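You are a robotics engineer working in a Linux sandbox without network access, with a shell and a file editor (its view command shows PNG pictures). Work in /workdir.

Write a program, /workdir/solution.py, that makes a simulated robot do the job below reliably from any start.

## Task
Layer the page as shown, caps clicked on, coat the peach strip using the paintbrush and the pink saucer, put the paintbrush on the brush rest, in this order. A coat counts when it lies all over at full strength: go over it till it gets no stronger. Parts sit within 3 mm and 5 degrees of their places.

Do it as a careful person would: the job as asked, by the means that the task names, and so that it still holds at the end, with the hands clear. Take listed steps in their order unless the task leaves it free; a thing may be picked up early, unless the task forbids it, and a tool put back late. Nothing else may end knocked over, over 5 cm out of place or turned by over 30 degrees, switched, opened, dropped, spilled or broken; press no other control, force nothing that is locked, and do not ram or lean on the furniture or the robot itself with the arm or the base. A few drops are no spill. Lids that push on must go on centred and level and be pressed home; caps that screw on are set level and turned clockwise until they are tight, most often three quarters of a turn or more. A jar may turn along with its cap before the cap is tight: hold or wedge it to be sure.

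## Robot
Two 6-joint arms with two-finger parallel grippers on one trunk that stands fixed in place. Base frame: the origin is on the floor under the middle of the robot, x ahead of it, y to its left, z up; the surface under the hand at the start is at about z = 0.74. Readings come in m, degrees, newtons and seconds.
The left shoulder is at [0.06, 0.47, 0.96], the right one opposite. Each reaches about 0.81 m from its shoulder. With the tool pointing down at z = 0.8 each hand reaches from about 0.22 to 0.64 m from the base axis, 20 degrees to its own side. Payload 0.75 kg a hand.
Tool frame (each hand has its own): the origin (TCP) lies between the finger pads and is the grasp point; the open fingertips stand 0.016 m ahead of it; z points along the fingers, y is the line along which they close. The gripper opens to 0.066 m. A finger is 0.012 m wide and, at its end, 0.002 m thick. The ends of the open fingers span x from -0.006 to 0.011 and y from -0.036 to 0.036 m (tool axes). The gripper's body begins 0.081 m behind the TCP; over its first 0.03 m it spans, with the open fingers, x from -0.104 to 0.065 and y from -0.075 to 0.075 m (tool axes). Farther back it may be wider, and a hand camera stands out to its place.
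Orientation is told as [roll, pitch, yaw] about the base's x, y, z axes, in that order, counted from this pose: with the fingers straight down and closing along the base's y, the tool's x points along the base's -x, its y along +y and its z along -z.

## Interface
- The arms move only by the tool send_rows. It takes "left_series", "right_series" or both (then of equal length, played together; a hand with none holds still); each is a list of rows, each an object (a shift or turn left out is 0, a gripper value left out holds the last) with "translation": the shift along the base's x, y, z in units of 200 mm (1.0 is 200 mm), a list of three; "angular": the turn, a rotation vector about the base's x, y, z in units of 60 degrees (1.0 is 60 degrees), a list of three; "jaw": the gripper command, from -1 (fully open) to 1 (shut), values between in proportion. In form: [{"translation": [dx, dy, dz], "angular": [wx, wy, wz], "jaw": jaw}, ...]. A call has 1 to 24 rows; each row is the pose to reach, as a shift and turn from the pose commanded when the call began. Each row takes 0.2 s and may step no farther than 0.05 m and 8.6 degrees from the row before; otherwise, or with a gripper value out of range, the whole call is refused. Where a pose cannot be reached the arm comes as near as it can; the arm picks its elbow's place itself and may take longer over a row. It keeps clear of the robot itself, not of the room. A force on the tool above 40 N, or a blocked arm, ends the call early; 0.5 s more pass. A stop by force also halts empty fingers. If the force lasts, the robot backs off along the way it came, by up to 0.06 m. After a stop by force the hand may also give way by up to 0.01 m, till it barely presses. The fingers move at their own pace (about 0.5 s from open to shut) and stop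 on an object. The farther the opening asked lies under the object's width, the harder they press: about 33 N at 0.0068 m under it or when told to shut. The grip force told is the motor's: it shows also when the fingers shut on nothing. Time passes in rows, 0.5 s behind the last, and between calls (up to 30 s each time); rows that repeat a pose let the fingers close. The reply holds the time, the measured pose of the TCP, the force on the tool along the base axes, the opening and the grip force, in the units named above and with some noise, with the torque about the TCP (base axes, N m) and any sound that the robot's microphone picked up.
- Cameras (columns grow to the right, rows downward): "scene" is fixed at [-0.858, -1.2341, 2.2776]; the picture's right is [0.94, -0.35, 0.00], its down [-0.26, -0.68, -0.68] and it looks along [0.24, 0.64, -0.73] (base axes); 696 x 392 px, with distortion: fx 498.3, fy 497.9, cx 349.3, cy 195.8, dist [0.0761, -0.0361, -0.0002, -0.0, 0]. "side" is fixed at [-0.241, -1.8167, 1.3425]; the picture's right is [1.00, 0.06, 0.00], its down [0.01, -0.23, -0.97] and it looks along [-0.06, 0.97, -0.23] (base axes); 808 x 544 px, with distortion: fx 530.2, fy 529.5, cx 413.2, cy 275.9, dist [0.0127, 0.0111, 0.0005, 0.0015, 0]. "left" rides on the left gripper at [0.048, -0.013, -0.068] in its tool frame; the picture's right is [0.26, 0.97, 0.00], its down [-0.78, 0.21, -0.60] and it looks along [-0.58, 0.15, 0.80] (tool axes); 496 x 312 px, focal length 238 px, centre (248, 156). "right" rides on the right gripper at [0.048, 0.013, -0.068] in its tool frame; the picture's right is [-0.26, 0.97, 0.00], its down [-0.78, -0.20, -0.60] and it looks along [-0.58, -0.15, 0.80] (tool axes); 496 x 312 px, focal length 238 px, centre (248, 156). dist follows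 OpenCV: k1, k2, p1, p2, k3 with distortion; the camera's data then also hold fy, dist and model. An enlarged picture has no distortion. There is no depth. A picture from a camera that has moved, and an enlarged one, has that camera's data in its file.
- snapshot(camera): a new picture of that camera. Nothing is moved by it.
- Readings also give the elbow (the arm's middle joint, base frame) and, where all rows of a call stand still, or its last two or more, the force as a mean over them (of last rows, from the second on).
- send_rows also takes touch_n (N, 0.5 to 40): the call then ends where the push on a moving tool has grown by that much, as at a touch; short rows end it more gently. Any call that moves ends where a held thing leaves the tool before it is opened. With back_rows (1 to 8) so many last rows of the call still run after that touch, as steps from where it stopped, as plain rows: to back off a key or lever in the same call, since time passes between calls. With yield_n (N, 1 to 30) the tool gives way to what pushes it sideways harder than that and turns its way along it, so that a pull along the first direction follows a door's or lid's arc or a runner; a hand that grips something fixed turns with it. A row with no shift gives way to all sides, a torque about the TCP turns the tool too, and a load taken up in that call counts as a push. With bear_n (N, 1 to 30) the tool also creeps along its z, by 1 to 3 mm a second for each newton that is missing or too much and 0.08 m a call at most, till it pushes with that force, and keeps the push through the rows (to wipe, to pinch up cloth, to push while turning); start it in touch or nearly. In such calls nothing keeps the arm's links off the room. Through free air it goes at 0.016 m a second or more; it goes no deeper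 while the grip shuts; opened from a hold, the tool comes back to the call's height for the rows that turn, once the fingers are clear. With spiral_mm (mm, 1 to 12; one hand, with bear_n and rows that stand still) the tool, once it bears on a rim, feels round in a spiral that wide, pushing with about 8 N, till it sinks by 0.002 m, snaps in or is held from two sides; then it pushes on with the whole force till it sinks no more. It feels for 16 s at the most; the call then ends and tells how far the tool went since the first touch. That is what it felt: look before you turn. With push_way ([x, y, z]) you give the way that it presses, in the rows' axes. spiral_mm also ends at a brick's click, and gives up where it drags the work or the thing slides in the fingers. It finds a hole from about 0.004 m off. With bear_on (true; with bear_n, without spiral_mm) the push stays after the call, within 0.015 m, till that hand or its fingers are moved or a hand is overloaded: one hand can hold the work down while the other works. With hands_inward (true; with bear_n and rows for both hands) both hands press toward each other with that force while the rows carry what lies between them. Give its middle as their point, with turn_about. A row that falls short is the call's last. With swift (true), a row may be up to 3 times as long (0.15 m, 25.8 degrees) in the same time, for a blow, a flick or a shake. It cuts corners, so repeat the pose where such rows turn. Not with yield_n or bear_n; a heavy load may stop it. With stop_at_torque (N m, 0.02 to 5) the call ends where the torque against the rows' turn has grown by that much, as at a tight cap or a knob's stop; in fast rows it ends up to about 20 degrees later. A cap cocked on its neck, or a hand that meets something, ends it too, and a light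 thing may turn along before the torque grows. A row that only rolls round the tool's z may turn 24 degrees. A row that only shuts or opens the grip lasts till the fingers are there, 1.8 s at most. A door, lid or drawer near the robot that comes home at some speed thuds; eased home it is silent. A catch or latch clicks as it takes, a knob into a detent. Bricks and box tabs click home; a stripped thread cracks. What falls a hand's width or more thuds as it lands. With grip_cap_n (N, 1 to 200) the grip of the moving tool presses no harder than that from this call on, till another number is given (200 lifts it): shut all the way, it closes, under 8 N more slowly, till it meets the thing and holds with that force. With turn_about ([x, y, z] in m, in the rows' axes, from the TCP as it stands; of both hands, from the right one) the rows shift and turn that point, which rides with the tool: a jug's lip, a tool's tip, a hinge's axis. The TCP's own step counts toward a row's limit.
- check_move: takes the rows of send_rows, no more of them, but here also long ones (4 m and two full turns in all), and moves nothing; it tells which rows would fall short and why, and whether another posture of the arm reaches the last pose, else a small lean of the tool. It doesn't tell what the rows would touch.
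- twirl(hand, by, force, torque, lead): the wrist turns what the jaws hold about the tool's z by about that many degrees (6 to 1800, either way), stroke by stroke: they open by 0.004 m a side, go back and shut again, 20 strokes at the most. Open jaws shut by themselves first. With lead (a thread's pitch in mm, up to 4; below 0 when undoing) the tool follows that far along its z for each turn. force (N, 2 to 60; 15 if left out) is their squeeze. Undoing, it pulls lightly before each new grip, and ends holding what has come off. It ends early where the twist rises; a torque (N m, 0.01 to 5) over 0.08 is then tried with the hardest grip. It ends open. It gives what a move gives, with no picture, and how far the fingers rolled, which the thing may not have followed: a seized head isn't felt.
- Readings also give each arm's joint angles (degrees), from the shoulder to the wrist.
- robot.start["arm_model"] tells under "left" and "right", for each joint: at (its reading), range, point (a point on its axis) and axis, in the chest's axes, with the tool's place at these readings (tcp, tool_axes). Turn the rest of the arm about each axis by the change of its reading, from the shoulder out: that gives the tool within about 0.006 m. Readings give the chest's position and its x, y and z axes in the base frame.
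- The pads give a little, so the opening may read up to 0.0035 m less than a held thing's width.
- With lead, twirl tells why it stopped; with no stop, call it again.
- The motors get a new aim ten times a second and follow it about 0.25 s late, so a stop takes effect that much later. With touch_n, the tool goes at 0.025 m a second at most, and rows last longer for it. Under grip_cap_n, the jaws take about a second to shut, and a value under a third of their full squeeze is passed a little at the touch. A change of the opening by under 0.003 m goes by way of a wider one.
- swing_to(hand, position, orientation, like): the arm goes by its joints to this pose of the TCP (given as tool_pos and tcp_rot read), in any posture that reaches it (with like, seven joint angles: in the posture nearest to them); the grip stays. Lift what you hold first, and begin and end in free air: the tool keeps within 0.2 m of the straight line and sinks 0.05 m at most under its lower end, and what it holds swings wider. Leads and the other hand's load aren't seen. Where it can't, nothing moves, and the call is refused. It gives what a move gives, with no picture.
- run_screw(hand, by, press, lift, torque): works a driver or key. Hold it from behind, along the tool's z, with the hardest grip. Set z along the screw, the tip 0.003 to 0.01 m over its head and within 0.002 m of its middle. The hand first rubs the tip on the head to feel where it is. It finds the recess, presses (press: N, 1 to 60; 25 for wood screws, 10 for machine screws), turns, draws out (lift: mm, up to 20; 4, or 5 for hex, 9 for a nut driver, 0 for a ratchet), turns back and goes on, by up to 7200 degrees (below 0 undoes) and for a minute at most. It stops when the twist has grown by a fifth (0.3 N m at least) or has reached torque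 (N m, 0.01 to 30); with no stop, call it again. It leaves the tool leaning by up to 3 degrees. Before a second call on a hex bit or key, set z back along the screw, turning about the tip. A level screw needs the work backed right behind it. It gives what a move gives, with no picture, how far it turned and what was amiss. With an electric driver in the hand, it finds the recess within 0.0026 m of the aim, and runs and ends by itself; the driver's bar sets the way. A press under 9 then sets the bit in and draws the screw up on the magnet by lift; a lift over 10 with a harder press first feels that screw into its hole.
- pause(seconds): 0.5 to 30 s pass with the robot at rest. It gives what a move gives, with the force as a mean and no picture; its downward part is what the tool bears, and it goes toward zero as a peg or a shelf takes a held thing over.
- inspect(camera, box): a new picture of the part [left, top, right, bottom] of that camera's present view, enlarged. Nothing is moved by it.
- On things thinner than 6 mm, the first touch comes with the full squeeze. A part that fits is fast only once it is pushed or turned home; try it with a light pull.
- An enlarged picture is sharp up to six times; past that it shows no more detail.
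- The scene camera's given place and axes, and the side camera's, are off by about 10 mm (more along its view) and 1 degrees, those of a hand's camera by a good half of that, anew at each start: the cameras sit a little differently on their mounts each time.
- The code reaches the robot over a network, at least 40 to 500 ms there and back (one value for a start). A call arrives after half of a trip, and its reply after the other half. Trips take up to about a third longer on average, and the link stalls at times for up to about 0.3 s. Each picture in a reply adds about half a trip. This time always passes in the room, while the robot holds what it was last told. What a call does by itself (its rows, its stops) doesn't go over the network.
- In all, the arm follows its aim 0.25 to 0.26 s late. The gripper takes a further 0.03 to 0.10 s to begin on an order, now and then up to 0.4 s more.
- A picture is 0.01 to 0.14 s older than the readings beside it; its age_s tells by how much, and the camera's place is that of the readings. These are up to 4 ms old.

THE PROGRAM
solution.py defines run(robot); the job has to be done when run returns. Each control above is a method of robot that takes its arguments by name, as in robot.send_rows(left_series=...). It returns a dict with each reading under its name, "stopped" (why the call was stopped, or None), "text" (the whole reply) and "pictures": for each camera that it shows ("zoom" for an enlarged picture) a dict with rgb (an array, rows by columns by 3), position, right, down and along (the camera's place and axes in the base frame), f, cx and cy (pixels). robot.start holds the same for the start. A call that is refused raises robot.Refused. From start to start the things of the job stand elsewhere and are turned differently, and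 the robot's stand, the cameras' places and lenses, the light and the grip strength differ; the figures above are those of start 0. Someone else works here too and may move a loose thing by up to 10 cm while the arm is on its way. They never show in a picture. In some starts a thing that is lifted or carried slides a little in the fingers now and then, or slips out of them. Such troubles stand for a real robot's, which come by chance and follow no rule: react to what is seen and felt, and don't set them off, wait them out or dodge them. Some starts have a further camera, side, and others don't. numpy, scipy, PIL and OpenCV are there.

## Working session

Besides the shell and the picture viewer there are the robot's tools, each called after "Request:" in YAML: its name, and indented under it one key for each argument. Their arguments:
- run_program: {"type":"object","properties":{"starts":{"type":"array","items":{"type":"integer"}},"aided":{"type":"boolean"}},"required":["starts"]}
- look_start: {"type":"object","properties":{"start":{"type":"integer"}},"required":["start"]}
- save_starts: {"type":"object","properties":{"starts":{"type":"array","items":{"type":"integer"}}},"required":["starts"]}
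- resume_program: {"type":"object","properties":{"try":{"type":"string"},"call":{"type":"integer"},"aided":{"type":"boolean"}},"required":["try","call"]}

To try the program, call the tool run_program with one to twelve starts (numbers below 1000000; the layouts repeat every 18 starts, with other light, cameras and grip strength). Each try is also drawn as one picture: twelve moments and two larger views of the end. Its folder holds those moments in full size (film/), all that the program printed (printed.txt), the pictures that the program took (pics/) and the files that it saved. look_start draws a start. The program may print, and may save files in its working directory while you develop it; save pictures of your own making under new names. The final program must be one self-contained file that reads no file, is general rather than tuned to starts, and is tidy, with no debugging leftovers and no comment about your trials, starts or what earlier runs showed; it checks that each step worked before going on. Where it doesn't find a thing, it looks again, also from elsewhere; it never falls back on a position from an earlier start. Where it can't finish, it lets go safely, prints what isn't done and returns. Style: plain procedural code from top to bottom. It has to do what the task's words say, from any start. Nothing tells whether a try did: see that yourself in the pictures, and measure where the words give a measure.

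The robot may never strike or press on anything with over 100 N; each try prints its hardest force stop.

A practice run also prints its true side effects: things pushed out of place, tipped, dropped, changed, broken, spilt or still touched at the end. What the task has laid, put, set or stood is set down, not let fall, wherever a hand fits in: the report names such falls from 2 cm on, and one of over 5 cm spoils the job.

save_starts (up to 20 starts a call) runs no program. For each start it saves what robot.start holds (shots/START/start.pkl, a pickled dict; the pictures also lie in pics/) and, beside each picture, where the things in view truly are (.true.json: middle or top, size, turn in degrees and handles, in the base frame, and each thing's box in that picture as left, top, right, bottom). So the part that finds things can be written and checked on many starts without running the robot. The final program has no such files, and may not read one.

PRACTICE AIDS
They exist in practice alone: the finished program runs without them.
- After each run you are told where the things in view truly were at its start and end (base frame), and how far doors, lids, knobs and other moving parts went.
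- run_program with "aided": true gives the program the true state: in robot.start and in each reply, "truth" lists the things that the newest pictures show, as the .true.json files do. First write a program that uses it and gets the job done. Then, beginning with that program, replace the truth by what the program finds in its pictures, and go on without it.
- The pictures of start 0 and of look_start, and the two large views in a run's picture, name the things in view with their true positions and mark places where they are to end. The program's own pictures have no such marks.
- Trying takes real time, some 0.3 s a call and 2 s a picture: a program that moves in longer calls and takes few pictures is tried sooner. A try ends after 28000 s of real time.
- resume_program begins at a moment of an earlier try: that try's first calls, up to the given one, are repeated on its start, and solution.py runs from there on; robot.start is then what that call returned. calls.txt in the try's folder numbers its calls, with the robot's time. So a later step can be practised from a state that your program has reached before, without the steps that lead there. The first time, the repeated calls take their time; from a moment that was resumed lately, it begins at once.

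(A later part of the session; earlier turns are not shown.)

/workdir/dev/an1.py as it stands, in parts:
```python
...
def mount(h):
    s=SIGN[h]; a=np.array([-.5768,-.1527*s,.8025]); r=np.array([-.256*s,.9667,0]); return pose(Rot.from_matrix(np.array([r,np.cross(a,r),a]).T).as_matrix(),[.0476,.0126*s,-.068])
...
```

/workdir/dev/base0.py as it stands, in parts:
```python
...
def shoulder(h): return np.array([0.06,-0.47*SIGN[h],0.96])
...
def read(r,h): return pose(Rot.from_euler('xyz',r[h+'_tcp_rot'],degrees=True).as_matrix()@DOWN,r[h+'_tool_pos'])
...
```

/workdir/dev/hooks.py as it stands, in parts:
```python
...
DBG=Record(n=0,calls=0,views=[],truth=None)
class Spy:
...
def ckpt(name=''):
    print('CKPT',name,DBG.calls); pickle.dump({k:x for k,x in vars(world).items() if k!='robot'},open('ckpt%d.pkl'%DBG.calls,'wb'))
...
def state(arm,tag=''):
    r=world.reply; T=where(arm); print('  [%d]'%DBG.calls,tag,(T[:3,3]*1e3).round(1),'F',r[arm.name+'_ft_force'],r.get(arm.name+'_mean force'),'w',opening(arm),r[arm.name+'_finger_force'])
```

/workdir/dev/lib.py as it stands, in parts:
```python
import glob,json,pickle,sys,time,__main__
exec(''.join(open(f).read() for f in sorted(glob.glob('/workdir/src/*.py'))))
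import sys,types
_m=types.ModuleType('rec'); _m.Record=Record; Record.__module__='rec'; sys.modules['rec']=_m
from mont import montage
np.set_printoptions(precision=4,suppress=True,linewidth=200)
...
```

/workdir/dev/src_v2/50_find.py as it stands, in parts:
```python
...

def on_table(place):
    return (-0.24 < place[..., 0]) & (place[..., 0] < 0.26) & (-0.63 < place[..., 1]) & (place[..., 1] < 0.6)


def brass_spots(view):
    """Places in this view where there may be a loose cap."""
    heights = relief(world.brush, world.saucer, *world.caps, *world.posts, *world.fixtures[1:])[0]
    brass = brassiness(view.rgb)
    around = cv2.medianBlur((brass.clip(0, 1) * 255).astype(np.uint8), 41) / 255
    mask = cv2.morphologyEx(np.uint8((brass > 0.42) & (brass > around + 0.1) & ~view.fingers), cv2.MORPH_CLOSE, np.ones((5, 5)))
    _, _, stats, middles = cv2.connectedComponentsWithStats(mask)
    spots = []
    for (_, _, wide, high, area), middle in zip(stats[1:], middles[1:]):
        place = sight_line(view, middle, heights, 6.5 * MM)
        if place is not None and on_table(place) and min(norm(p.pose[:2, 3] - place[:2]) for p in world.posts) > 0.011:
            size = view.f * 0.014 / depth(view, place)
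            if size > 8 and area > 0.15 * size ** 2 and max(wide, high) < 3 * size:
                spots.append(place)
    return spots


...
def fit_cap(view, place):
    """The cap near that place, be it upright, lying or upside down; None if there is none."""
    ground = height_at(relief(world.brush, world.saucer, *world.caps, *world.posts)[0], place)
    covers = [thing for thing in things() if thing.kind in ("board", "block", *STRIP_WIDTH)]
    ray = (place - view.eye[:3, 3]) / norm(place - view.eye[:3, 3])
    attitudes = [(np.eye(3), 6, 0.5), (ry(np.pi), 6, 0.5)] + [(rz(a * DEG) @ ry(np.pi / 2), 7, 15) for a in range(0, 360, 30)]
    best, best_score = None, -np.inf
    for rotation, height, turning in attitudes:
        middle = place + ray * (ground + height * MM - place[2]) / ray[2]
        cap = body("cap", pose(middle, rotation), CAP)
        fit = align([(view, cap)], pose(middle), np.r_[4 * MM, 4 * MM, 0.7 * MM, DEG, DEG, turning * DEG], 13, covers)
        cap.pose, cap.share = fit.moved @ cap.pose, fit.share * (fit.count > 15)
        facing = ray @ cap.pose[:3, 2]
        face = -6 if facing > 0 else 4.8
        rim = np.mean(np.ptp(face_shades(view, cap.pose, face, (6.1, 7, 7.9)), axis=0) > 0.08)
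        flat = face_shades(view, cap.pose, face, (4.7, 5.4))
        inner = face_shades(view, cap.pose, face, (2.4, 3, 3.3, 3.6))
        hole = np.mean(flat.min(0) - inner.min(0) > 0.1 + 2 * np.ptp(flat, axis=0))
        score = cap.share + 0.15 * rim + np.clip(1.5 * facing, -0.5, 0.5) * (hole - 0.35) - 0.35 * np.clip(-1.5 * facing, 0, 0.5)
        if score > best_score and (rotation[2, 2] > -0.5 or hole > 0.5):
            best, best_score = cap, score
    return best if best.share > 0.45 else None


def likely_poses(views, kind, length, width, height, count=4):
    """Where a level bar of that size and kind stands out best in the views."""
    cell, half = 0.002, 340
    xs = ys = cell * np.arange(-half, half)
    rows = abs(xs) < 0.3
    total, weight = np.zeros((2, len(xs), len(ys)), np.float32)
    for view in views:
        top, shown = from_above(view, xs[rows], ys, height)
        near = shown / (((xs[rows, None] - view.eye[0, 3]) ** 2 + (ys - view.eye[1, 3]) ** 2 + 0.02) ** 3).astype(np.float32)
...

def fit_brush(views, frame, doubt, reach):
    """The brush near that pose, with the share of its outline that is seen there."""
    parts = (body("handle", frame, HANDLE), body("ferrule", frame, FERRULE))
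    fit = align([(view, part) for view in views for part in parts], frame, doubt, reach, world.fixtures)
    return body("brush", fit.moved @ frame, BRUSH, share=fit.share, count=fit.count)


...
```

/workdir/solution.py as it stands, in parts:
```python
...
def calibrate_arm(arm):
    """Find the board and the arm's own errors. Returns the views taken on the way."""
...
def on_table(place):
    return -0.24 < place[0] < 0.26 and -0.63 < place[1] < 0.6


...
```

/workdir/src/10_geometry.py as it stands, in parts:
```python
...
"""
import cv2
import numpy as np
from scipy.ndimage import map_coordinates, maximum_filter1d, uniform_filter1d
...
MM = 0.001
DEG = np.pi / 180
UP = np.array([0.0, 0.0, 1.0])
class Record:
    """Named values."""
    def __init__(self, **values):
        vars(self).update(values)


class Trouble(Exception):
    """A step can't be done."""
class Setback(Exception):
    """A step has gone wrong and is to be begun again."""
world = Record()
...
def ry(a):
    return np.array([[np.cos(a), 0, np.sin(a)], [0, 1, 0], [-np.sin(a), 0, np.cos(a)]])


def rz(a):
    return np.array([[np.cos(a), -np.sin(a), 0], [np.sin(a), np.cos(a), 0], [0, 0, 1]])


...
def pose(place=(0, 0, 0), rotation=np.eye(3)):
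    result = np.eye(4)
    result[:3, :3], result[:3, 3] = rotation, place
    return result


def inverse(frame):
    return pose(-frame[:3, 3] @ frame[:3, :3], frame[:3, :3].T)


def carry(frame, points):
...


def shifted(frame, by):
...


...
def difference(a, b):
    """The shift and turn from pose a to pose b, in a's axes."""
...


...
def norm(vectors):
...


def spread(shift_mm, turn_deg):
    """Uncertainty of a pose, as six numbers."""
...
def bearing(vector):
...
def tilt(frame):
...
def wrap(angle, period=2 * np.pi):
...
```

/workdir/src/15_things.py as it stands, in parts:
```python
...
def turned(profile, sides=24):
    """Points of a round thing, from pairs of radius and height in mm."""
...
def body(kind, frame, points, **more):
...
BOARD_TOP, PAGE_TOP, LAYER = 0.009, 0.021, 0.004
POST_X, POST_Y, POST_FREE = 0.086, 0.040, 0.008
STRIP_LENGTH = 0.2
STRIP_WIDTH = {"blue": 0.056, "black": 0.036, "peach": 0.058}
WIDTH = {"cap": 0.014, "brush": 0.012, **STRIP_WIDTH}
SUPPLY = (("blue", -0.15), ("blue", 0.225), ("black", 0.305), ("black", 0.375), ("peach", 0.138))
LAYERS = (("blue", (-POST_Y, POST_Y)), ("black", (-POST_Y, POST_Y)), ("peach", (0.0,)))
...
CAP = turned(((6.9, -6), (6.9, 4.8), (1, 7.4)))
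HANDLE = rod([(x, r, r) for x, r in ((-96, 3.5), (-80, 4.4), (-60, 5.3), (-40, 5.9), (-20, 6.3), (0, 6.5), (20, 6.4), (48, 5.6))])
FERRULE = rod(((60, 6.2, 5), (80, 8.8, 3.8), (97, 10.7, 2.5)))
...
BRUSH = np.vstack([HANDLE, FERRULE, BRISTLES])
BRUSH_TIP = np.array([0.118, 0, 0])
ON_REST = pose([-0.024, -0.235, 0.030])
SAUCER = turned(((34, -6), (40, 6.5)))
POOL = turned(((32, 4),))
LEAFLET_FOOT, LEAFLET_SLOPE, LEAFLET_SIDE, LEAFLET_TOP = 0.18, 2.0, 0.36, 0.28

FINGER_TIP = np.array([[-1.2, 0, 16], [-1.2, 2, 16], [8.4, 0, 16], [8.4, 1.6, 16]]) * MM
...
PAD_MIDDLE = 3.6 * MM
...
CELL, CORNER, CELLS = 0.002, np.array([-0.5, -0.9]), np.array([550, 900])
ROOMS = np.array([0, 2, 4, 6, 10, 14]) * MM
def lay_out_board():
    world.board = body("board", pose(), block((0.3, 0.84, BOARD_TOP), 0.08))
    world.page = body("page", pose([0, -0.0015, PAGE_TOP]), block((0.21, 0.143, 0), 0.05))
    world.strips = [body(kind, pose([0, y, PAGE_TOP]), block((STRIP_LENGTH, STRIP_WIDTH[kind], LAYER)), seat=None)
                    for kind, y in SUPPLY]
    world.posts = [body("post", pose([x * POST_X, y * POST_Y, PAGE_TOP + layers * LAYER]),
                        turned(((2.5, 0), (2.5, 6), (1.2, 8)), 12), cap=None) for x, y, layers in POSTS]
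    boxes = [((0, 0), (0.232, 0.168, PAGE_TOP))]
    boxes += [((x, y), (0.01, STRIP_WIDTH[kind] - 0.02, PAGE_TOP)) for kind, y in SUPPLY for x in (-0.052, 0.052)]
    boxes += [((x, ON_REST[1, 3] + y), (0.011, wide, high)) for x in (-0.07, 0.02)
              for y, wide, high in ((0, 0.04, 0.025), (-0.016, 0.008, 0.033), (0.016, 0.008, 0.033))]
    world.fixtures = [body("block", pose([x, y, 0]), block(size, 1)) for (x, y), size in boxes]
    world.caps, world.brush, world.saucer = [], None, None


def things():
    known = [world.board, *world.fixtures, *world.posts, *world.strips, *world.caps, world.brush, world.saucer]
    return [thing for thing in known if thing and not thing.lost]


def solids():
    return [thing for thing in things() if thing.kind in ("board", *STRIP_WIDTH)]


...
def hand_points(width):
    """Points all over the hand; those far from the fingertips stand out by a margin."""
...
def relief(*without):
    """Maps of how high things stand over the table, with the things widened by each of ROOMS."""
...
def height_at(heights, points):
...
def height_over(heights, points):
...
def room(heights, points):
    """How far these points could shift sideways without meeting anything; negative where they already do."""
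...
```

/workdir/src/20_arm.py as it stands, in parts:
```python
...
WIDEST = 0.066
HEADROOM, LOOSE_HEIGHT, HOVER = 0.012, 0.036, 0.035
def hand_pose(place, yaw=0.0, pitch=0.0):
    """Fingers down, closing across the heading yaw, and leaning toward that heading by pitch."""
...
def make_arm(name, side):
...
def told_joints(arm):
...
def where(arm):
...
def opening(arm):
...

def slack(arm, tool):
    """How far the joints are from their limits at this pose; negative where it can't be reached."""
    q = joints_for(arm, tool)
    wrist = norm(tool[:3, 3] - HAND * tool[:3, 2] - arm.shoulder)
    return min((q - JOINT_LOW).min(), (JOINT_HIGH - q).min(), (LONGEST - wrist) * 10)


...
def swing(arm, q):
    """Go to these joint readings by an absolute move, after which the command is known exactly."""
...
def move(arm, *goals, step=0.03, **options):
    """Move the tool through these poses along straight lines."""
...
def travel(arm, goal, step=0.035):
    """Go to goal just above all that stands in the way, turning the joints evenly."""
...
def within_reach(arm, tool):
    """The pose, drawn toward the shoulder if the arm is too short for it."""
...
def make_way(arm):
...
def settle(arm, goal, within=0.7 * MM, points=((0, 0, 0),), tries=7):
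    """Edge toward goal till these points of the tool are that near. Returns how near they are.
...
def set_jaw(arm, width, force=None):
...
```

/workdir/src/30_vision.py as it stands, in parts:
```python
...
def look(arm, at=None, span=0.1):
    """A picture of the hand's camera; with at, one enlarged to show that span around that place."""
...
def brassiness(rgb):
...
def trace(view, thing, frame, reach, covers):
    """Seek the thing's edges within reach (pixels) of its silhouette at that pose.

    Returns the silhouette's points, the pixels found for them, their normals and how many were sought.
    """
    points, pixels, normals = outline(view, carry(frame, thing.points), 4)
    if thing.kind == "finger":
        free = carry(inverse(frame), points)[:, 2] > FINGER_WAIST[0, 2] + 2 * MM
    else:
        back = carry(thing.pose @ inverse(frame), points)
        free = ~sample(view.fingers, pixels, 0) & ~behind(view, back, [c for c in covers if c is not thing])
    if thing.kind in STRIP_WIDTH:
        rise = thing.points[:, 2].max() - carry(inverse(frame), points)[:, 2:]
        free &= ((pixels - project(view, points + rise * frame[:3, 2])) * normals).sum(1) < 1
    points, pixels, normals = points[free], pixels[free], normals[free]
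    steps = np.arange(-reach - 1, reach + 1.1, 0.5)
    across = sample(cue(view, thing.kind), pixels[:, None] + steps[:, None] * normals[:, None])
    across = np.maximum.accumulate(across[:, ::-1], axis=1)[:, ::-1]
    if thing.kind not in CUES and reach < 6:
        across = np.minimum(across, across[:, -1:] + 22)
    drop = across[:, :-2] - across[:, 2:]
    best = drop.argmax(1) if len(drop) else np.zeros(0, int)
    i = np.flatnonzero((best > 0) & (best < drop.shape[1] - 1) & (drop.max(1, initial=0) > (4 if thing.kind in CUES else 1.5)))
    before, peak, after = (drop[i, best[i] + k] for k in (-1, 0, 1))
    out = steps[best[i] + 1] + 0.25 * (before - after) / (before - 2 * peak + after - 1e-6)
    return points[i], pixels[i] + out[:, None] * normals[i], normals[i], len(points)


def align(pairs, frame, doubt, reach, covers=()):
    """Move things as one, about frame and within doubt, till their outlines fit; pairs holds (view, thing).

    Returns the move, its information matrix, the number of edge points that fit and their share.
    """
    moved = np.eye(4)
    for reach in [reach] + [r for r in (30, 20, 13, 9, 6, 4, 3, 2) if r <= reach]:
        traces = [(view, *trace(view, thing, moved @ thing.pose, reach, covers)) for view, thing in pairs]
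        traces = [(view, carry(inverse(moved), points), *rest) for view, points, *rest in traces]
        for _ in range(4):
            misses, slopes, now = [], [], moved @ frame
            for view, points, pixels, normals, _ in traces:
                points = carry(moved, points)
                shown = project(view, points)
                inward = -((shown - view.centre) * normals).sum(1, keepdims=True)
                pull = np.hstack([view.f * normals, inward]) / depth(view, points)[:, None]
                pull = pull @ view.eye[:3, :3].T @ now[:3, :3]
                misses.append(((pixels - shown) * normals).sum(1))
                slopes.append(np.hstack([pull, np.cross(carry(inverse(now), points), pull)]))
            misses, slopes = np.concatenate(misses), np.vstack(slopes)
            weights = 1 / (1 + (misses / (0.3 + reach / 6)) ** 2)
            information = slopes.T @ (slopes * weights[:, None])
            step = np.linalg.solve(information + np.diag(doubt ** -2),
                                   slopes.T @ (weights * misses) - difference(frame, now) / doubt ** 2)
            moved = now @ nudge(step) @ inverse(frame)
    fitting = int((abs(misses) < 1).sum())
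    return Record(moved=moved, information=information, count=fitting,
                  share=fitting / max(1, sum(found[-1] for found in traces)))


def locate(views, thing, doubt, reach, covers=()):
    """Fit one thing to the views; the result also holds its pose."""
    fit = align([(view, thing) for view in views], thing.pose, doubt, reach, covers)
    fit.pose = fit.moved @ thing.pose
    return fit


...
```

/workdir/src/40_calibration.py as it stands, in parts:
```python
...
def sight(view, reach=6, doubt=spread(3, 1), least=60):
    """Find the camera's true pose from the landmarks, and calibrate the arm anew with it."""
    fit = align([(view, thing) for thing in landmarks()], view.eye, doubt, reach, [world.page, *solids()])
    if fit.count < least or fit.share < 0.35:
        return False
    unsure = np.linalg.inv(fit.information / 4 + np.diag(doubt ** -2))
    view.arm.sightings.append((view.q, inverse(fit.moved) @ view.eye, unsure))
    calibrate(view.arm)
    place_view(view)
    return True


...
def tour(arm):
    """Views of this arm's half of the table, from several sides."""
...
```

```bash
cd /workdir; python3 - <<'E'
def sub(p,a,b,n=1):
    p='/workdir/src/'+p; s=open(p).read(); assert s.count(a)>=1,(p,a); open(p,'w').write(s.replace(a,b))
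def cut(p,a):
    p='/workdir/src/'+p; s=open(p).read(); open(p,'w').write(s[:s.index(a)])
def add(p,t): open('/workdir/src/'+p,'a').write(t)
sub('15_things.py','''LEAFLET_FOOT, ''','''PARTS = {"brush": (("handle", HANDLE), ("ferrule", FERRULE)), "saucer": (("paint", POOL),)}
LEAFLET_FOOT, ''')
sub('15_things.py','''    world.caps, world.brush, world.saucer = [], None, None''','''    world.caps, world.brush, world.saucer = [], body("brush", ON_REST, BRUSH), body("saucer", ON_REST, SAUCER)
    world.brush.lost = world.saucer.lost = True''')
sub('15_things.py','if thing and not thing.lost','if not thing.lost')
sub('15_things.py','''def solids():
    return [thing for thing in things() if thing.kind in ("board", *STRIP_WIDTH)]''','''def solids(*without):
    return [thing for thing in things() if thing.kind in ("board", "block", *STRIP_WIDTH) and thing not in without]''')
sub('40_calibration.py','[world.page, *solids()]','[world.board, world.page, *world.strips]')
sub('30_vision.py','''the pixels found for them, their normals and how many were sought.''','''the pixels found for them, their normals and all points that were sought.''')
sub('30_vision.py','normals[i], len(points)','normals[i], points')
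sub('30_vision.py','''    Returns the move, its information matrix, the number of edge points that fit and their share.''','''    Returns the move, its information matrix, and the edge points sought and those that fit, with their count and share.''')
sub('30_vision.py','''    fitting = int((abs(misses) < 1).sum())
    return Record(moved=moved, information=information, count=fitting,
                  share=fitting / max(1, sum(found[-1] for found in traces)))
''','''    fitting = carry(moved, np.vstack([found[1] for found in traces]))[abs(misses) < 1]
    sought = np.vstack([found[-1] for found in traces])
    return Record(moved=moved, information=information, fitting=fitting, sought=sought,
                  count=len(fitting), share=len(fitting) / max(1, len(sought)))
''')
cut('30_vision.py','def locate(')
add('30_vision.py','''def locate(views, thing, frame, doubt, reach, about=None):
    """Fit one thing to the views, from that pose on. The result also holds its pose and whether it is seen there."""
    parts = [body(kind, frame, points) for kind, points in PARTS.get(thing.kind, [(thing.kind, thing.points)])]
    pairs = [(view, part) for view in views for part in parts]
    fit = align(pairs, frame if about is None else about, doubt, reach, solids(thing))
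    fit.pose, fit.seen = fit.moved @ frame, fit.count > 15 and fit.share > 0.45
    if thing.kind in STRIP_WIDTH:
        fitting, sought = (sum(abs(carry(inverse(fit.pose), points)[:, 0]) > STRIP_LENGTH / 2 - 0.3 * MM)
                           for points in (fit.fitting, fit.sought))
        fit.ends = (fitting, sought)
        fit.seen = fit.seen and fitting > 0.35 * sought
    return fit
''')
cut('50_find.py','def fit_brush(')
sub('50_find.py','''    ground = height_at(relief(world.brush, world.saucer, *world.caps, *world.posts)[0], place)
    covers = [thing for thing in things() if thing.kind in ("board", "block", *STRIP_WIDTH)]
''','''    grounds = np.unique(height_at(floor(), place + turned(((0, 0), (6, 0)), 8)))
''')
sub('50_find.py','''    for rotation, height, turning in attitudes:
''','''    for ground, (rotation, height, turning) in product(grounds, attitudes):
''')
sub('50_find.py','''        cap = body("cap", pose(middle, rotation), CAP)
        fit = align([(view, cap)], pose(middle), np.r_[4 * MM, 4 * MM, 0.7 * MM, DEG, DEG, turning * DEG], 13, covers)
        cap.pose, cap.share = fit.moved @ cap.pose, fit.share * (fit.count > 15)
        facing = ray @ cap.pose[:3, 2]''','''        cap = body("cap", pose(middle, rotation), CAP, checked=True)
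        fit = locate([view], cap, cap.pose, np.r_[4 * MM, 4 * MM, 0.7 * MM, DEG, DEG, turning * DEG], 13, pose(middle))
        cap.pose, cap.lost = fit.pose, not fit.seen
        facing = ray @ cap.pose[:3, 2]''')
sub('50_find.py','score = cap.share + 0.15','score = fit.share + 0.15')
sub('50_find.py','return best if best.share > 0.45 else None','return None if best.lost else best')
sub('50_find.py','''    heights = relief(world.brush, world.saucer, *world.caps, *world.posts, *world.fixtures[1:])[0]
    brass = brassiness(view.rgb)''','''    heights, brass = floor(), brassiness(view.rgb)''')
sub('50_find.py','''def on_table(''','''def floor():
    """The height of what a cap may stand on."""
    return relief(world.brush, world.saucer, *world.caps, *world.posts, *world.fixtures[1:])[0]


def on_table(''')
sub('50_find.py','''    return (-0.24 < place[..., 0]) & (place[..., 0] < 0.26) & (-0.63 < place[..., 1]) & (place[..., 1] < 0.6)''','''    return -0.24 < place[0] < 0.26 and -0.63 < place[1] < 0.6''')
sub('10_geometry.py','import cv2\n','from itertools import product\n\nimport cv2\n')
sub('50_find.py','height, count=4):','height, count):')
add('50_find.py','''def find(thing, views):
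    """Seek a strip, the brush or the saucer all over these views."""
    if thing is world.brush:
        frames = [frame @ pose(rotation=rz(way)) for frame in likely_poses(views, "handle", 0.19, 0.012, 0.024, 3) for way in (0, np.pi)]
        doubt = np.r_[12 * MM, 5 * MM, 8 * MM, 5 * DEG, 8 * DEG, 4 * DEG]
    elif thing is world.saucer:
        frames = [shifted(frame, -4 * MM * UP) for frame in likely_poses(views, "paint", 0.056, 0.056, 0.018, 1)]
        doubt = np.r_[8 * MM, 8 * MM, 5 * MM, 8 * DEG, 8 * DEG, 0.1 * DEG]
    else:
        frames = likely_poses(views, thing.kind, STRIP_LENGTH, STRIP_WIDTH[thing.kind], PAGE_TOP, 8)
        frames = [pose(frame[:3, 3] - LAYER * UP, rz(wrap(bearing(frame[:, 0]), np.pi))) for frame in frames]
        doubt = np.r_[8 * MM, 6 * MM, 8 * MM, 10 * DEG, 4 * DEG, 4 * DEG]
    twins = [other for other in things() if other.kind == thing.kind and other is not thing]
    fits = [fit for fit in (locate(views, thing, frame, doubt, 13) for frame in frames)
            if fit.seen and all(norm(twin.pose[:2, 3] - fit.pose[:2, 3]) > 0.025 for twin in twins)]
    if fits:
        thing.pose, thing.lost = max(fits, key=lambda fit: fit.count).pose, False
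    return bool(fits)


def nearer_arm(place):
    return min(world.left, world.right, key=lambda arm: norm(place[:2] - arm.shoulder[:2]))


def look_at(arm, place, distance, way=0):
    """A picture from that far off, as steep as can be, with the hand turned by about way degrees."""
    ray = np.array([0, 0, 0.016]) - arm.mount[:3, 3]
    aim = pose(-arm.mount[:3, 3] - distance * ray / norm(ray))
    heights, points, outward = relief()[-1], hand_points(WIDEST), bearing(place - arm.shoulder)
    for yaw, pitch in sorted(product(range(-150, 151, 30), range(-25, 40, 10)), key=lambda pair: abs(pair[0] - way) / 5 + pair[1]):
        tool = hand_pose(place, outward + yaw * DEG, pitch * DEG) @ aim
        if slack(arm, tool) > 0 and height_over(heights, carry(tool, points)).min() > 0.005:
            break
    else:
        tool = within_reach(arm, hand_pose(place + distance * UP, outward))
    make_way(arm)
    arm.jaw = WIDEST
    travel(arm, tool)
    view = look(arm)
    sight(view)
    return view


def look_around(place):
    return [look_at(nearer_arm(place), place, 0.27, way) for way in (0, 60, -60)]


def seek(thing):
    """Find a lost thing again: around its last place, or else anywhere on the table."""
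    if thing.lost and not find(thing, look_around(thing.pose[:3, 3])):
        if not any(find(thing, tour(arm)) for arm in (world.right, world.left)):
            raise Trouble("the %s isn't to be found" % NAMES[thing.kind])


def loose_caps():
    return [cap for cap in world.caps if all(post.cap is not cap for post in world.posts)]


def note_caps(views):
    """Note where the views show brass that isn't accounted for, the most often seen first."""
    spots = np.array([spot for view in views for spot in brass_spots(view)])
    for near in sorted((spots[norm(spots - spot) < 0.012] for spot in spots), key=len, reverse=True):
        place = np.median(near, axis=0)
        if all(norm(cap.pose[:2, 3] - place[:2]) > 0.013 for cap in world.caps):
            world.caps.append(body("cap", pose(place), CAP, checked=False))


def check_cap(cap):
    """Look closely at what seems to be a cap. It is put right or struck off."""
    place = cap.pose[:3, 3]
    arm, found = nearer_arm(place), None
    spots = [spot for spot in brass_spots(look_at(arm, place, 0.16)) if norm(spot - place) < 0.02]
    world.caps.remove(cap)
    if spots:
        place = min(spots, key=lambda spot: norm(spot - place))
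        found = fit_cap(look(arm, place), place)
    if found and all(norm(other.pose[:3, 3] - found.pose[:3, 3]) > 0.008 for other in world.caps if other.checked):
        world.caps.append(found)
''')
sub('15_things.py','''SUPPLY = (''','''NAMES = {"brush": "paintbrush", "saucer": "saucer", "cap": "cap", **{kind: kind + " strip" for kind in STRIP_WIDTH}}
SUPPLY = (''')
E
cat > src/60_handling.py <<'E'


# ---------------------------------------------------------------- picking and placing

def grasp(point, yaw, pitch, lowest):
    """The tool's pose with the pads' middle line through point and the fingertips' lowest corner at that height."""
    tool = hand_pose(point, yaw, pitch) @ pose([-PAD_MIDDLE, 0, 0])
    return tool @ pose([0, 0, (carry(tool, FINGER_TIP)[:, 2].min() - lowest) / np.cos(pitch)])


def ease(arm, tool, points, heights):
    """How easily the hand, given by these points, comes down to that pose: up to 2; minus infinity if it can't."""
    spare = slack(arm, tool)
    if spare > 0:
        spare = min(spare, slack(arm, shifted(tool, HOVER * UP)))
    free = room(heights, carry(tool, points)) if spare > 0 else -1
    if free < 0:
        return -np.inf
    return 0.8 * np.sqrt(min(spare / (15 * DEG), 1)) + 1.2 * np.sqrt(min(free / (6 * MM), 1))


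def best(plans):
    return max((plan for plan in plans if plan and plan.score > -np.inf), key=lambda plan: plan.score, default=None)


def see_before_gripping(arm, thing):
    """Find the thing under the hand. Returns how it lies off the pose it was thought to have."""
    view, place = look(arm), thing.pose[:3, 3]
    sight(view)
    if thing.kind == "cap":
        turning = 8 if abs(thing.pose[2, 2]) < 0.5 else 0.1
        fit = locate([look(arm, place)], thing, thing.pose, np.r_[3 * MM, 3 * MM, 0.7 * MM, 0.1 * DEG, 0.1 * DEG, turning * DEG], 20, pose(place))
    else:
        fit = locate([view], thing, thing.pose, spread(3, 1.5), 9)
    if not fit.seen:
        thing.lost = True
        raise Setback("the %s has moved" % NAMES[thing.kind])
    return fit.moved


def take(plan):
    """Pick up plan.thing with plan.arm at plan.tool, coming with the fingers plan.width apart."""
    arm, thing = plan.arm, plan.thing
    make_way(arm)
    arm.jaw = plan.width
    travel(arm, shifted(plan.tool, HOVER * UP))
    moved = see_before_gripping(arm, thing)
    thing.pose, tool = moved @ thing.pose, moved @ plan.tool
    if norm(tool[:3, 3] - plan.tool[:3, 3]) > 8 * MM:
        raise Setback("the %s has moved" % NAMES[thing.kind])
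    move(arm, shifted(tool, 0.012 * UP), step=0.012)
    settle(arm, shifted(tool, 0.012 * UP), 2 * MM, FINGER_TIP)
    move(arm, tool, step=0.005)
    settle(arm, tool, 1.2 * MM, FINGER_TIP, 3)
    set_jaw(arm, 0, 10 if thing.kind in STRIP_WIDTH else 200)
    if abs(opening(arm) + 0.002 - WIDTH[thing.kind]) > 0.005:
        thing.lost = True
        let_go(arm, plan.width)
        raise Setback("the fingers missed the " + NAMES[thing.kind])
    arm.held, arm.grip, arm.source = thing, inverse(thing.pose) @ tool, plan
    arm.grip = arm.grip @ pose(difference(tool, where(arm))[:3] * [1, 0, 1])


def see_held(arm):
    """Find how the thing sits in the fingers. Returns the view."""
    view, thing = look(arm), arm.held
    sight(view)
    if thing.kind == "cap":
        view = look(arm, thing.pose[:3, 3] - 0.015 * UP)
    doubt = np.array([3 * MM, 0.6 * MM, 3 * MM, DEG, 4 * DEG, DEG])
    fit = max((locate([view], thing, thing.pose, doubt * more, reach, view.tool) for more, reach in ((0.5, 9), (2, 30))),
              key=lambda fit: fit.count * fit.seen)
    if not fit.seen:
        raise Setback("the %s sits badly in the fingers" % NAMES[thing.kind])
    thing.pose, arm.grip = fit.pose, inverse(fit.pose) @ view.tool
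    return view


def let_go(arm, width):
    """Open the fingers to that width and lift them clear."""
    if arm.held:
        arm.held.pose, arm.held = where(arm) @ inverse(arm.grip), None
    set_jaw(arm, width)
    move(arm, within_reach(arm, shifted(where(arm), HOVER * UP)), step=0.012)


def set_down(arm, tool, width):
    """Carry what is held till the tool is at that pose, and let go of it."""
    travel(arm, shifted(tool, 0.012 * UP))
    settle(arm, shifted(tool, 0.012 * UP), 2 * MM)
    move(arm, tool, step=0.004)
    let_go(arm, width)


def put_back(arm):
    thing = arm.held
    if thing:
        set_down(arm, shifted(arm.source.tool, 2 * MM * UP), arm.source.width)
        thing.lost = True


def keep_trying(step, *arguments):
    """Do the step; after a setback, empty the hands and begin it again."""
    for _ in range(8):
        try:
            for arm in (world.left, world.right):
                put_back(arm)
            return step(*arguments)
        except Setback as setback:
            reason = str(setback)
    raise Trouble(reason)


# ---------------------------------------------------------------- the strips

def plan_strip(strip, source, seat):
    """The best way to take the strip from the source pose to the seat, or None."""
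    heights, plans = relief(strip, *world.posts), []
    width = min(WIDEST, STRIP_WIDTH[strip.kind] + 0.014)
    points, with_posts = hand_points(width), relief(strip)
    for arm, x, pitch, deep in product((world.left, world.right), (-0.064, -0.03, 0.0, 0.04), range(0, 51, 10), (1, 0)):
        lowest = -(1.2 + 4.8 * np.sin(pitch * DEG)) * MM if deep else 0.7 * MM
        grip, drop = grasp([x, 0, LAYER / 2], 0, pitch * DEG, lowest), 1.2 * MM - min(lowest, -0.8 * MM)
        score = ease(arm, source @ grip, points, with_posts if strip.seat is not None else heights)
        score += ease(arm, shifted(seat @ grip, drop * UP), points, with_posts)
        score += deep * 2 - abs(pitch - 10) / (60 if deep else 15) - 5 * (x + 0.064)
        plans.append(Record(score=score, arm=arm, thing=strip, tool=source @ grip, width=width, drop=drop))
    return best(plans)


def move_strip(plan, seat):
    """Take a strip and lower it to the seat, its holes over the posts."""
    arm, strip = plan.arm, plan.thing
    take(plan)
    strip.seat = None
    top = max([post.pose[2, 3] + POST_FREE for post in world.posts if abs(post.pose[1, 3] - seat[1, 3]) < 0.01], default=0.03)
    for _ in range(4):
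        travel(arm, shifted(seat @ arm.grip, (0.05 - seat[2, 3]) * UP))
        see_held(arm)
        holes = carry(inverse(arm.grip), [[-POST_X, 0, 0], [POST_X, 0, 0]])
        settle(arm, shifted(seat @ arm.grip, (top + 0.003 - seat[2, 3]) * UP), points=holes)
        move(arm, shifted(seat @ arm.grip, plan.drop * UP), step=0.004)
        if carry(where(arm), holes)[:, 2].max() < seat[2, 3] + plan.drop + 0.003:
            break
        move(arm, shifted(where(arm), 0.02 * UP), step=0.01)
    else:
        raise Setback("the %s doesn't go over its posts" % NAMES[strip.kind])
    let_go(arm, min(WIDEST, STRIP_WIDTH[strip.kind] + 0.010))
    strip.pose, strip.lost = seat, True
    view = look(arm)
    sight(view)
    fit = locate([view], strip, seat, spread(3, 1.5), 9)
    if not fit.seen or norm(carry(fit.pose, strip.points) - carry(seat, strip.points)).max() > 0.003:
        raise Setback("the %s doesn't lie in its place" % NAMES[strip.kind])
    strip.lost, strip.seat = False, seat


def lay_layer(level):
    """Lay the strips of one layer. A strip goes by way of another place if no one arm reaches both ends of its way."""
    kind, places = LAYERS[level]
    strips = [strip for strip in world.strips if strip.kind == kind]
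    seats = [pose([0, y, PAGE_TOP + level * LAYER]) for y in places]
    spare = [pose([0, y, PAGE_TOP]) for _, y in SUPPLY]
    while True:
        for strip in strips:
            seek(strip)
        empty = [seat for seat in seats if all(norm(strip.pose[:3, 3] - seat[:3, 3]) > MM for strip in strips)]
        loose = [strip for strip in strips if all(norm(strip.pose[:3, 3] - seat[:3, 3]) > MM for seat in seats)]
        if not empty:
            return
        goal = empty[0]
        plan = best(plan_strip(strip, strip.pose, goal) for strip in loose)
        if plan:
            move_strip(plan, goal)
            continue
        stops = [stop for stop in empty[1:] + spare if all(norm(s.pose[:2, 3] - stop[:2, 3]) > 0.06 or s.pose[2, 3] < stop[2, 3] - MM for s in world.strips)]
        for stop, strip in product(stops, loose):
            plan = plan_strip(strip, strip.pose, stop)
            if plan and plan_strip(strip, stop, goal):
                break
        else:
            raise Trouble("no arm can bring the %s to its place" % NAMES[kind])
        move_strip(plan, stop)
        move_strip(plan_strip(strip, stop, goal), goal)
E
```

```text
(no output)
```

```bash
cd /workdir; python3 - <<'E'
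def sub(p,a,b,n=1):
    p='/workdir/src/'+p; s=open(p).read(); assert s.count(a)>=1,(p,a); open(p,'w').write(s.replace(a,b))
def cut(p,a):
    p='/workdir/src/'+p; s=open(p).read(); open(p,'w').write(s[:s.index(a)])
cut('60_handling.py','''

# ---------------------------------------------------------------- the strips''')
sub('15_things.py',', seat=None)',')')
E
cat > src/70_strips.py <<'E'


# ---------------------------------------------------------------- the strips

def lies_at(strip, frame):
    return norm(carry(strip.pose, strip.points) - carry(frame, strip.points)).max() < 0.003


def plan_strip(strip, source, seat):
    """The best way to take the strip from the source pose to the seat, or None."""
    width = min(WIDEST, STRIP_WIDTH[strip.kind] + 0.014)
    heights, points, plans = relief(strip), hand_points(width), []
    for arm, x, pitch, deep in product((world.left, world.right), (-0.064, -0.03, 0.0, 0.04), range(0, 51, 10), (1, 0)):
        lowest = -(1.2 + 4.8 * np.sin(pitch * DEG)) * MM if deep else 0.7 * MM
        grip, drop = grasp([x, 0, LAYER / 2], 0, pitch * DEG, lowest), 1.2 * MM - min(lowest, -0.8 * MM)
        score = ease(arm, source @ grip, points, heights) + ease(arm, shifted(seat @ grip, drop * UP), points, heights)
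        score += 2 * deep - abs(pitch - 10) / (40 if deep else 15) - 8 * x - norm(source[:2, 3] - seat[:2, 3])
        plans.append(Record(score=score, arm=arm, thing=strip, tool=source @ grip, width=width, seat=seat, drop=drop))
    return best(plans)


def move_strip(plan):
    """Take a strip and lower it to its seat, its holes over the posts."""
    arm, strip, seat = plan.arm, plan.thing, plan.seat
    take(plan)
    tops = [post.pose[2, 3] + POST_FREE for post in world.posts if abs(post.pose[1, 3] - seat[1, 3]) < 0.01]
    for _ in range(4):
        travel(arm, shifted(seat @ arm.grip, (0.05 - seat[2, 3]) * UP))
        see_held(arm)
        holes = carry(inverse(arm.grip), [[-POST_X, 0, 0], [POST_X, 0, 0]])
        settle(arm, shifted(seat @ arm.grip, (max(tops, default=0.03) + 0.003 - seat[2, 3]) * UP), points=holes)
        move(arm, shifted(seat @ arm.grip, plan.drop * UP), step=0.004)
        if carry(where(arm), holes)[:, 2].max() < seat[2, 3] + plan.drop + 0.003:
            break
        move(arm, shifted(where(arm), 0.02 * UP), step=0.01)
    else:
        raise Setback("the %s doesn't go over its posts" % NAMES[strip.kind])
    let_go(arm, min(WIDEST, STRIP_WIDTH[strip.kind] + 0.010))
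    strip.lost, view = True, look(arm)
    sight(view)
    fit = locate([view], strip, seat, spread(3, 1.5), 9)
    strip.pose = fit.pose
    if not (fit.seen and lies_at(strip, seat)):
        raise Setback("the %s doesn't lie in its place" % NAMES[strip.kind])
    strip.pose, strip.lost = seat, False


def lay_layer(level):
    """Lay the strips of one layer. Where no one arm reaches all the way, a strip goes by way of another place."""
    kind, places = LAYERS[level]
    strips = [strip for strip in world.strips if strip.kind == kind]
    seats = [pose([0, y, PAGE_TOP + level * LAYER]) for y in places]
    for _ in range(8):
        for strip in strips:
            seek(strip)
        empty = [seat for seat in seats if not any(lies_at(strip, seat) for strip in strips)]
        loose = [strip for strip in strips if not any(lies_at(strip, seat) for seat in seats)]
        if not empty:
            return
        stops = [pose([0, y, PAGE_TOP]) for _, y in SUPPLY if all(abs(strip.pose[1, 3] - y) > 0.065 for strip in world.strips)]
        plan = (best(plan_strip(strip, strip.pose, seat) for strip, seat in product(loose, empty))
                or best(plan_strip(strip, strip.pose, empty[0]) for strip in strips if strip not in loose)
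                or best(plan_strip(strip, strip.pose, stop) for strip, stop in product(loose, stops)
                        if plan_strip(strip, stop, empty[0])))
        if not plan:
            break
        move_strip(plan)
    raise Trouble("no arm can bring the %s to its place" % NAMES[kind])
E
cat > src/80_caps.py <<'E'


# ---------------------------------------------------------------- the caps

CAP_PITCHES = (0, 10, 20, 27, 34, 40, 45, -15, -30)
CAP_RELEASE = 0.021


def cap_grasp(middle, yaw, pitch, above):
    """The tool's pose on an upright cap, with the fingertips that far above its bottom."""
    return grasp(middle + (above / 2 + 0.5 * MM) * UP, yaw, pitch * DEG, middle[2] - 6 * MM + above)


def turn_to_cap(arm, middle, pitch, above, widths, heights):
    """The best heading and opening of the hand at an upright cap."""
    plans = []
    for width, yaw in product(widths, range(-150, 151, 15)):
        tool = cap_grasp(middle, bearing(middle - arm.shoulder) + yaw * DEG, pitch, above)
        score = ease(arm, tool, hand_points(width), heights) - abs(yaw) / 400 + 50 * (width - widths[0])
        plans.append(Record(score=score, arm=arm, tool=tool, width=width, pitch=pitch, above=above))
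    return best(plans)


def ways_to_seat(post):
    """How the arms could hold a cap on this post, the best way first."""
    heights, middle = relief(post), post.pose[:3, 3] + 6 * MM * UP
    ways = [turn_to_cap(arm, middle, pitch, above, [CAP_RELEASE], heights)
            for arm, pitch, above in product((world.right, world.left), CAP_PITCHES[:-2], (2.5 * MM, 4.5 * MM))]
    for way in filter(None, ways):
        way.score -= (way.pitch / 40) ** 2 + 150 * way.above
    return sorted(filter(None, ways), key=lambda way: -way.score)


def plan_seating(cap, ways):
    """The best way to take this cap straight to its post, or None."""
    heights, plans = relief(cap), []
    for way in ways if tilt(cap.pose) < 20 * DEG else ():
        plan = turn_to_cap(way.arm, cap.pose[:3, 3], way.pitch, way.above, [0.03, 0.023], heights)
        if plan:
            plan.score, plan.thing, plan.way = plan.score + way.score, cap, way
            plans.append(plan)
    return best(plans)


def free_spots(heights, arms, count=8):
    """Places on the bare board with room for a cap and the fingers, as near to these arms as can be."""
    ring = turned(((0, 0), (12, 0)), 8)
    spots = [np.array([x, y, BOARD_TOP]) for x, y in product(np.arange(-0.13, 0.131, 0.02), np.arange(-0.4, 0.401, 0.02))]
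    spots = [spot for spot in spots if (abs(height_at(heights[::len(ROOMS) - 1], spot + ring) - BOARD_TOP) < MM).all()]
    return sorted(spots, key=lambda spot: max(abs(norm(spot[:2] - arm.shoulder[:2]) - 0.45) for arm in arms))[:count]


def plan_standing(cap, seater):
    """The best way to turn a cap toward upright, or to bring it where that arm can get at it; None if there is none."""
    heights, middle, axis, plans = relief(cap), cap.pose[:3, 3], cap.pose[:3, 2], []
    for arm in (world.right, world.left):
        if axis[2] > 0.5:
            takes = [(turn_to_cap(arm, middle, pitch, 2.5 * MM, [0.03, 0.023], heights), pitch) for pitch in CAP_PITCHES]
        else:
            takes = []
            yaws = bearing(axis) + np.array([0, np.pi]) if axis[2] > -0.5 else np.arange(0, 360, 20) * DEG
            for yaw, pitch, width in product(yaws, (-42, -34, -25, -15, 20, 30, 40, 48), (0.03, 0.023)):
                tool = grasp(middle, yaw, pitch * DEG, middle[2] - 5 * MM)
                way = np.sign(-axis @ rz(yaw)[:, 0] if axis[2] > -0.5 else pitch)
                score = ease(arm, tool, hand_points(width), heights) + 50 * (width - 0.03)
                plan = Record(score=score, arm=arm, tool=tool, width=width, pitch=pitch)
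                takes += [(plan, pitch - way * by) for by in (65, 75, 85) if -42 <= pitch - way * by <= 48 and score > -np.inf]
        takes = sorted((pair for pair in takes if pair[0]), key=lambda pair: -pair[0].score)
        for spot, (plan, pitch), yaw in product(free_spots(heights, (arm, seater)), takes[:12], range(-120, 121, 30)):
            tool = hand_pose(spot, bearing(spot - arm.shoulder) + yaw * DEG, pitch * DEG)
            held = tool @ inverse(plan.tool) @ cap.pose
            lowest = min(carry(held, CAP)[:, 2].min(), carry(tool, FINGER_TIP)[:, 2].min())
            tool = shifted(tool, np.r_[spot[:2] - held[:2, 3], BOARD_TOP + 1.5 * MM - lowest])
            score = plan.score + ease(arm, tool, hand_points(0.024), heights) - abs(yaw) / 400 - (pitch / 60) ** 2
            score += abs(plan.pitch - pitch) / 25 - 8 * max(norm(spot[:2] - seater.shoulder[:2]), 0.5)
            plans.append(Record(score=score, arm=arm, thing=cap, tool=plan.tool, width=plan.width, goal=tool))
    return best(plans)


def seat_cap(plan, post):
    """Take a cap and press it on the post till it clicks."""
    arm, cap, middle = plan.arm, plan.thing, post.pose[:3, 3] + 6 * MM * UP
    take(plan)
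    seat = pose(middle, plan.way.tool[:3, :3] @ arm.grip[:3, :3].T)
    for offset in np.array([(0, 0, 0), (0, 0, 0), (2, 0, 0), (-2, 0, 0), (0, 2, 0), (0, -2, 0)]) * MM:
        travel(arm, shifted(seat @ arm.grip, 0.022 * UP))
        view = see_held(arm)
        fit = locate([view], post, post.pose, np.r_[MM, MM, 0.5 * MM, np.full(3, 0.1 * DEG)], 13)
        goal = shifted(seat @ arm.grip, offset + (fit.pose - post.pose)[:3, 3] * fit.seen)
        settle(arm, shifted(goal, 0.011 * UP), points=carry(inverse(arm.grip), [-6 * MM * UP]))
        move(arm, shifted(goal, 0.004 * UP), step=0.003)
        clicked = False
        for force in (12, 20):
            if not clicked and where(arm)[2, 3] < goal[2, 3] + 0.0065:
                press(arm, goal, force)
                clicked = heard()[-1:] == ["snap"]
        if clicked:
            let_go(arm, CAP_RELEASE)
            cap.pose, post.cap = seat, cap
            return
        move(arm, shifted(where(arm), 0.015 * UP), step=0.005)
    raise Setback("a cap doesn't click on its post")


def stock_caps():
    """Look closely at all that may be a cap, and search the table if that leaves none."""
    for cap in loose_caps():
        if cap.lost:
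            world.caps.remove(cap)
            note_caps(look_around(cap.pose[:3, 3]))
    for arm in (None, world.right, world.left, world.right):
        if arm:
            note_caps(tour(arm))
        for cap in loose_caps():
            if not cap.checked:
                check_cap(cap)
        if loose_caps():
            return
    raise Trouble("no more caps are to be found")


def cap_post(post):
    ways = ways_to_seat(post)
    if not ways:
        raise Trouble("a post is out of reach")
    ways = [way for way in ways if way.score > ways[0].score - 0.8]
    for _ in range(6):
        stock_caps()
        caps = sorted(loose_caps(), key=lambda cap: tilt(cap.pose) + norm(cap.pose[:2, 3] - ways[0].arm.shoulder[:2]))
        plan = best(plan_seating(cap, ways[:8]) for cap in caps)
        if plan:
            return seat_cap(plan, post)
        plan = next(filter(None, (plan_standing(cap, ways[0].arm) for cap in caps)), None)
        if not plan:
            break
        take(plan)
        set_down(plan.arm, plan.goal, 0.024)
        plan.thing.checked = False
    raise Trouble("the caps that are left can't be gripped")
E
python3 - <<'E'
def sub(p,a,b,n=1):
    p='/workdir/src/'+p; s=open(p).read(); assert s.count(a)>=1,(p,a); open(p,'w').write(s.replace(a,b))
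sub('20_arm.py','''def slack(''','''def heard():
    """The sounds of the last call, in their order."""
    return re.findall(r"\\w+", " ".join(re.findall(r"^heard: (.*)", world.reply["text"], re.MULTILINE)))


def slack(''')
sub('10_geometry.py','from itertools import product','import re\nfrom itertools import product')
E
cat > src/85_brush.py <<'E'


# ---------------------------------------------------------------- the brush

def brush_pose(place, yaw, slope=0.0):
    return pose(place, rz(yaw) @ ry(slope))


def brush_grips(frame, xs, pitches):
    """Poses of the tool on the handle; pitches are counted toward the bristles, from across the handle."""
    yaw, slope = bearing(frame[:, 0]), -np.arcsin(frame[2, 0])
    for x, pitch, below in product(xs, pitches, (7.5 * MM, 5 * MM)):
        point = carry(frame, [x, 0, 0])
        for way in (1, -1):
            tool = grasp(point, yaw + (way < 0) * np.pi, way * (pitch * DEG - slope), point[2] - below)
            yield Record(tool=tool, x=x, pitch=pitch, way=way, score=60 * below)


def clear_places(heights):
    """Poses in which the brush would lie flat, with a score for how far it is from all else."""
    bare = [cv2.distanceTransform(np.uint8(abs(heights[0] - ground) < MM), cv2.DIST_L2, 3) * CELL for ground in (BOARD_TOP, 0)]
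    places = []
    for x, y, yaw in product(np.arange(-0.08, 0.101, 0.02), np.arange(-0.54, -0.19, 0.015), range(-45, 106, 15)):
        for ground, clearances in zip((BOARD_TOP, 0), bare):
            frame = brush_pose([x, y, ground + 6.5 * MM], yaw * DEG)
            ends = carry(frame, np.linspace([-0.096, 0, 0], BRUSH_TIP, 12))
            clearance = height_at(clearances, ends).min()
            if clearance > 0.014 and abs(ends[:, 0]).max() < 0.17 and ends[:, 1].min() > -0.56:
                places.append((min(clearance, 0.04) * 60, frame))
    return sorted(places, key=lambda pair: -pair[0])


def plan_painting_grip(frame, heights, xs):
    """The best grip for painting on a brush at that pose, or None."""
    plans = [grip for grip in brush_grips(frame, xs, [45]) if grip.way > 0]
    for plan in plans:
        plan.arm, plan.thing, plan.width = world.right, world.brush, 0.03
        plan.score += ease(plan.arm, plan.tool, hand_points(plan.width), heights) - 10 * abs(plan.x - xs[0])
    return best(plans)


def move_brush_aside():
    """Lay the brush flat on a clear spot, where it can be gripped for painting."""
    brush, arm = world.brush, world.right
    seek(brush)
    heights, points = relief(brush), hand_points(0.03)
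    takes = list(brush_grips(brush.pose, (0.015, 0, 0.03, -0.02, 0.045, -0.04), (0, 15, -15, 30, -30)))
    for plan in takes:
        plan.score += ease(arm, plan.tool, points, heights) - 15 * abs(plan.x - 0.015) - abs(plan.pitch) / 40
    takes, plans = sorted(takes, key=lambda plan: -plan.score)[:10], []
    for clear, frame in clear_places(heights)[:80]:
        later = plan_painting_grip(frame, heights, handle_places())
        for plan in takes if later else ():
            goal = frame @ inverse(level_brush(brush.pose)) @ plan.tool
            goal = shifted(goal, max(1.5 * MM, frame[2, 3] - 5.5 * MM - carry(goal, FINGER_TIP)[:, 2].min()) * UP)
            score = plan.score + clear + later.score + ease(arm, goal, points, heights)
            plans.append(Record(score=score, arm=arm, thing=brush, tool=plan.tool, width=0.03, goal=goal))
    plan = best(plans)
    if not plan:
        raise Trouble("the paintbrush can't be gripped")
    take(plan)
    set_down(arm, plan.goal, plan.width)
    see_again(arm, brush)


def level_brush(frame):
    return brush_pose(frame[:3, 3], bearing(frame[:, 0]), -np.arcsin(frame[2, 0]))


def handle_places():
    return (-0.015, -0.03, 0.0)


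def see_again(arm, thing):
    """Find the brush or the saucer anew from above."""
    fit = locate([look_at(arm, thing.pose[:3, 3], 0.22)], thing, thing.pose, np.r_[3 * MM, 3 * MM, MM, 5 * DEG, 2 * DEG, 3 * DEG], 9)
    thing.pose, thing.lost = fit.pose, not fit.seen
    seek(thing)
E
cat > src/90_job.py <<'E'


# ---------------------------------------------------------------- the job

def set_up(robot):
    world.robot, world.reply = robot, robot.start
    world.left, world.right = make_arm("left", -1), make_arm("right", 1)
    lay_out_board()
    for arm in (world.left, world.right):
        swing(arm, told_joints(arm))


def survey():
    views = calibrate_arm(world.right)
    find(world.brush, views)
    find(world.saucer, views)
    note_caps(views + calibrate_arm(world.left))


def clear_brush():
    seek(world.brush)
    if norm(world.brush.pose[:3, 3] - ON_REST[:3, 3]) > 0.01 or abs(world.brush.pose[1, 0]) > 0.1:
        move_brush_aside()
E
cat >> dev/hooks.py <<'E'
def six(d): return np.r_[d[:3]*1e3,d[3:]/DEG].round(1)
def P(T): return (T[:3,3]*1e3).round().astype(int)
def say(*a): print('[%d]'%DBG.calls,*a)
_locate=locate
def locate(views,thing,frame,*a,**k):
    f=_locate(views,thing,frame,*a,**k); who=sys._getframe(1).f_code.co_name
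    if who not in('fit_cap',) and sys._getframe(2).f_code.co_name!='find' or 0: say('  locate',who,thing.kind,six(difference(frame,f.pose)),f.count,'%.2f'%f.share,getattr(f,'ends',''),f.seen)
    return f
_settle=settle
def settle(arm,*a,**k):
    n=DBG.calls; r=_settle(arm,*a,**k); say('  settle %.1f mm'%(r*1e3),DBG.calls-n); return r
_take=take
def take(plan):
    T=plan.tool; z=T[:3,2]; yaw=bearing(T[:,1])-np.pi/2
    say('TAKE',plan.arm.name,plan.thing.kind,P(plan.thing.pose),'tilt %d'%(tilt(plan.thing.pose)/DEG),'yaw %d pitch %d'%(wrap(yaw)/DEG,np.arcsin(z@rz(yaw)[:,0])/DEG),'w',plan.width,'score %.2f'%plan.score)
    _take(plan); say('  held',opening(plan.arm),six(difference(inverse(plan.thing.pose)@plan.tool,plan.arm.grip)))
_press=press
def press(arm,goal,force):
    z=where(arm)[2,3]-goal[2,3]; _press(arm,goal,force); say('  press',force,'from %.1f'%(z*1e3),'to',((where(arm)-goal)[:3,3]*1e3).round(1),world.reply.get(arm.name+'_mean force'),heard())
_let_go=let_go
def let_go(arm,w): state(arm,'let go'); _let_go(arm,w)
_check_cap=check_cap
def check_cap(cap):
    old=list(world.caps); _check_cap(cap); new=[c for c in world.caps if c not in old]
    say('check',P(cap.pose),'->',[(P(c.pose),round(tilt(c.pose)/DEG),round(bearing(c.pose[:,2])/DEG)) for c in new])
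_find=find
def find(thing,views):
    r=_find(thing,views); say('FIND',thing.kind,r,P(thing.pose),round(bearing(thing.pose[:,0])/DEG),round(tilt(thing.pose)/DEG)); return r
def _si(s,m): Exception.__init__(s,m); say('SETBACK' if isinstance(s,Setback) else 'TROUBLE',m)
Setback.__init__=_si; Trouble.__init__=_si
_keep=keep_trying
def keep_trying(step,*a):
    say('STEP',step.__name__,[x if isinstance(x,int) else P(x.pose) for x in a],'t=%d'%world.reply['clock']); r=_keep(step,*a); ckpt(); return r
DBG.deep=1
E
sed -i "s/    print('  \[%d\] sight'%view.n.*return ok/    if getattr(DBG,'loud',0) or (ok and len(arm.sightings)>9 and norm(d[:3])>.0015) or not ok: print('  [%d] sight'%view.n,arm.name,ok,six(d),'left',six(d2))\n    return ok/" dev/hooks.py
cat > dev/x19.py <<'E'
def run(robot):
    set_up(Spy(robot))
    keep_trying(survey); keep_trying(clear_brush)
    for level in range(3): keep_trying(lay_layer,level)
    for post in world.posts: keep_trying(cap_post,post)
E
sed -i 's/^from mont import montage/from mont import montage\ndef heading(f): return bearing(f[:,0])/' dev/lib.py
dev/mk.sh x19; python3 -c "import solution"; python3 -m pyflakes solution.py 2>&1 | head
```

```text
python3.13: No module named pyflakes
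```

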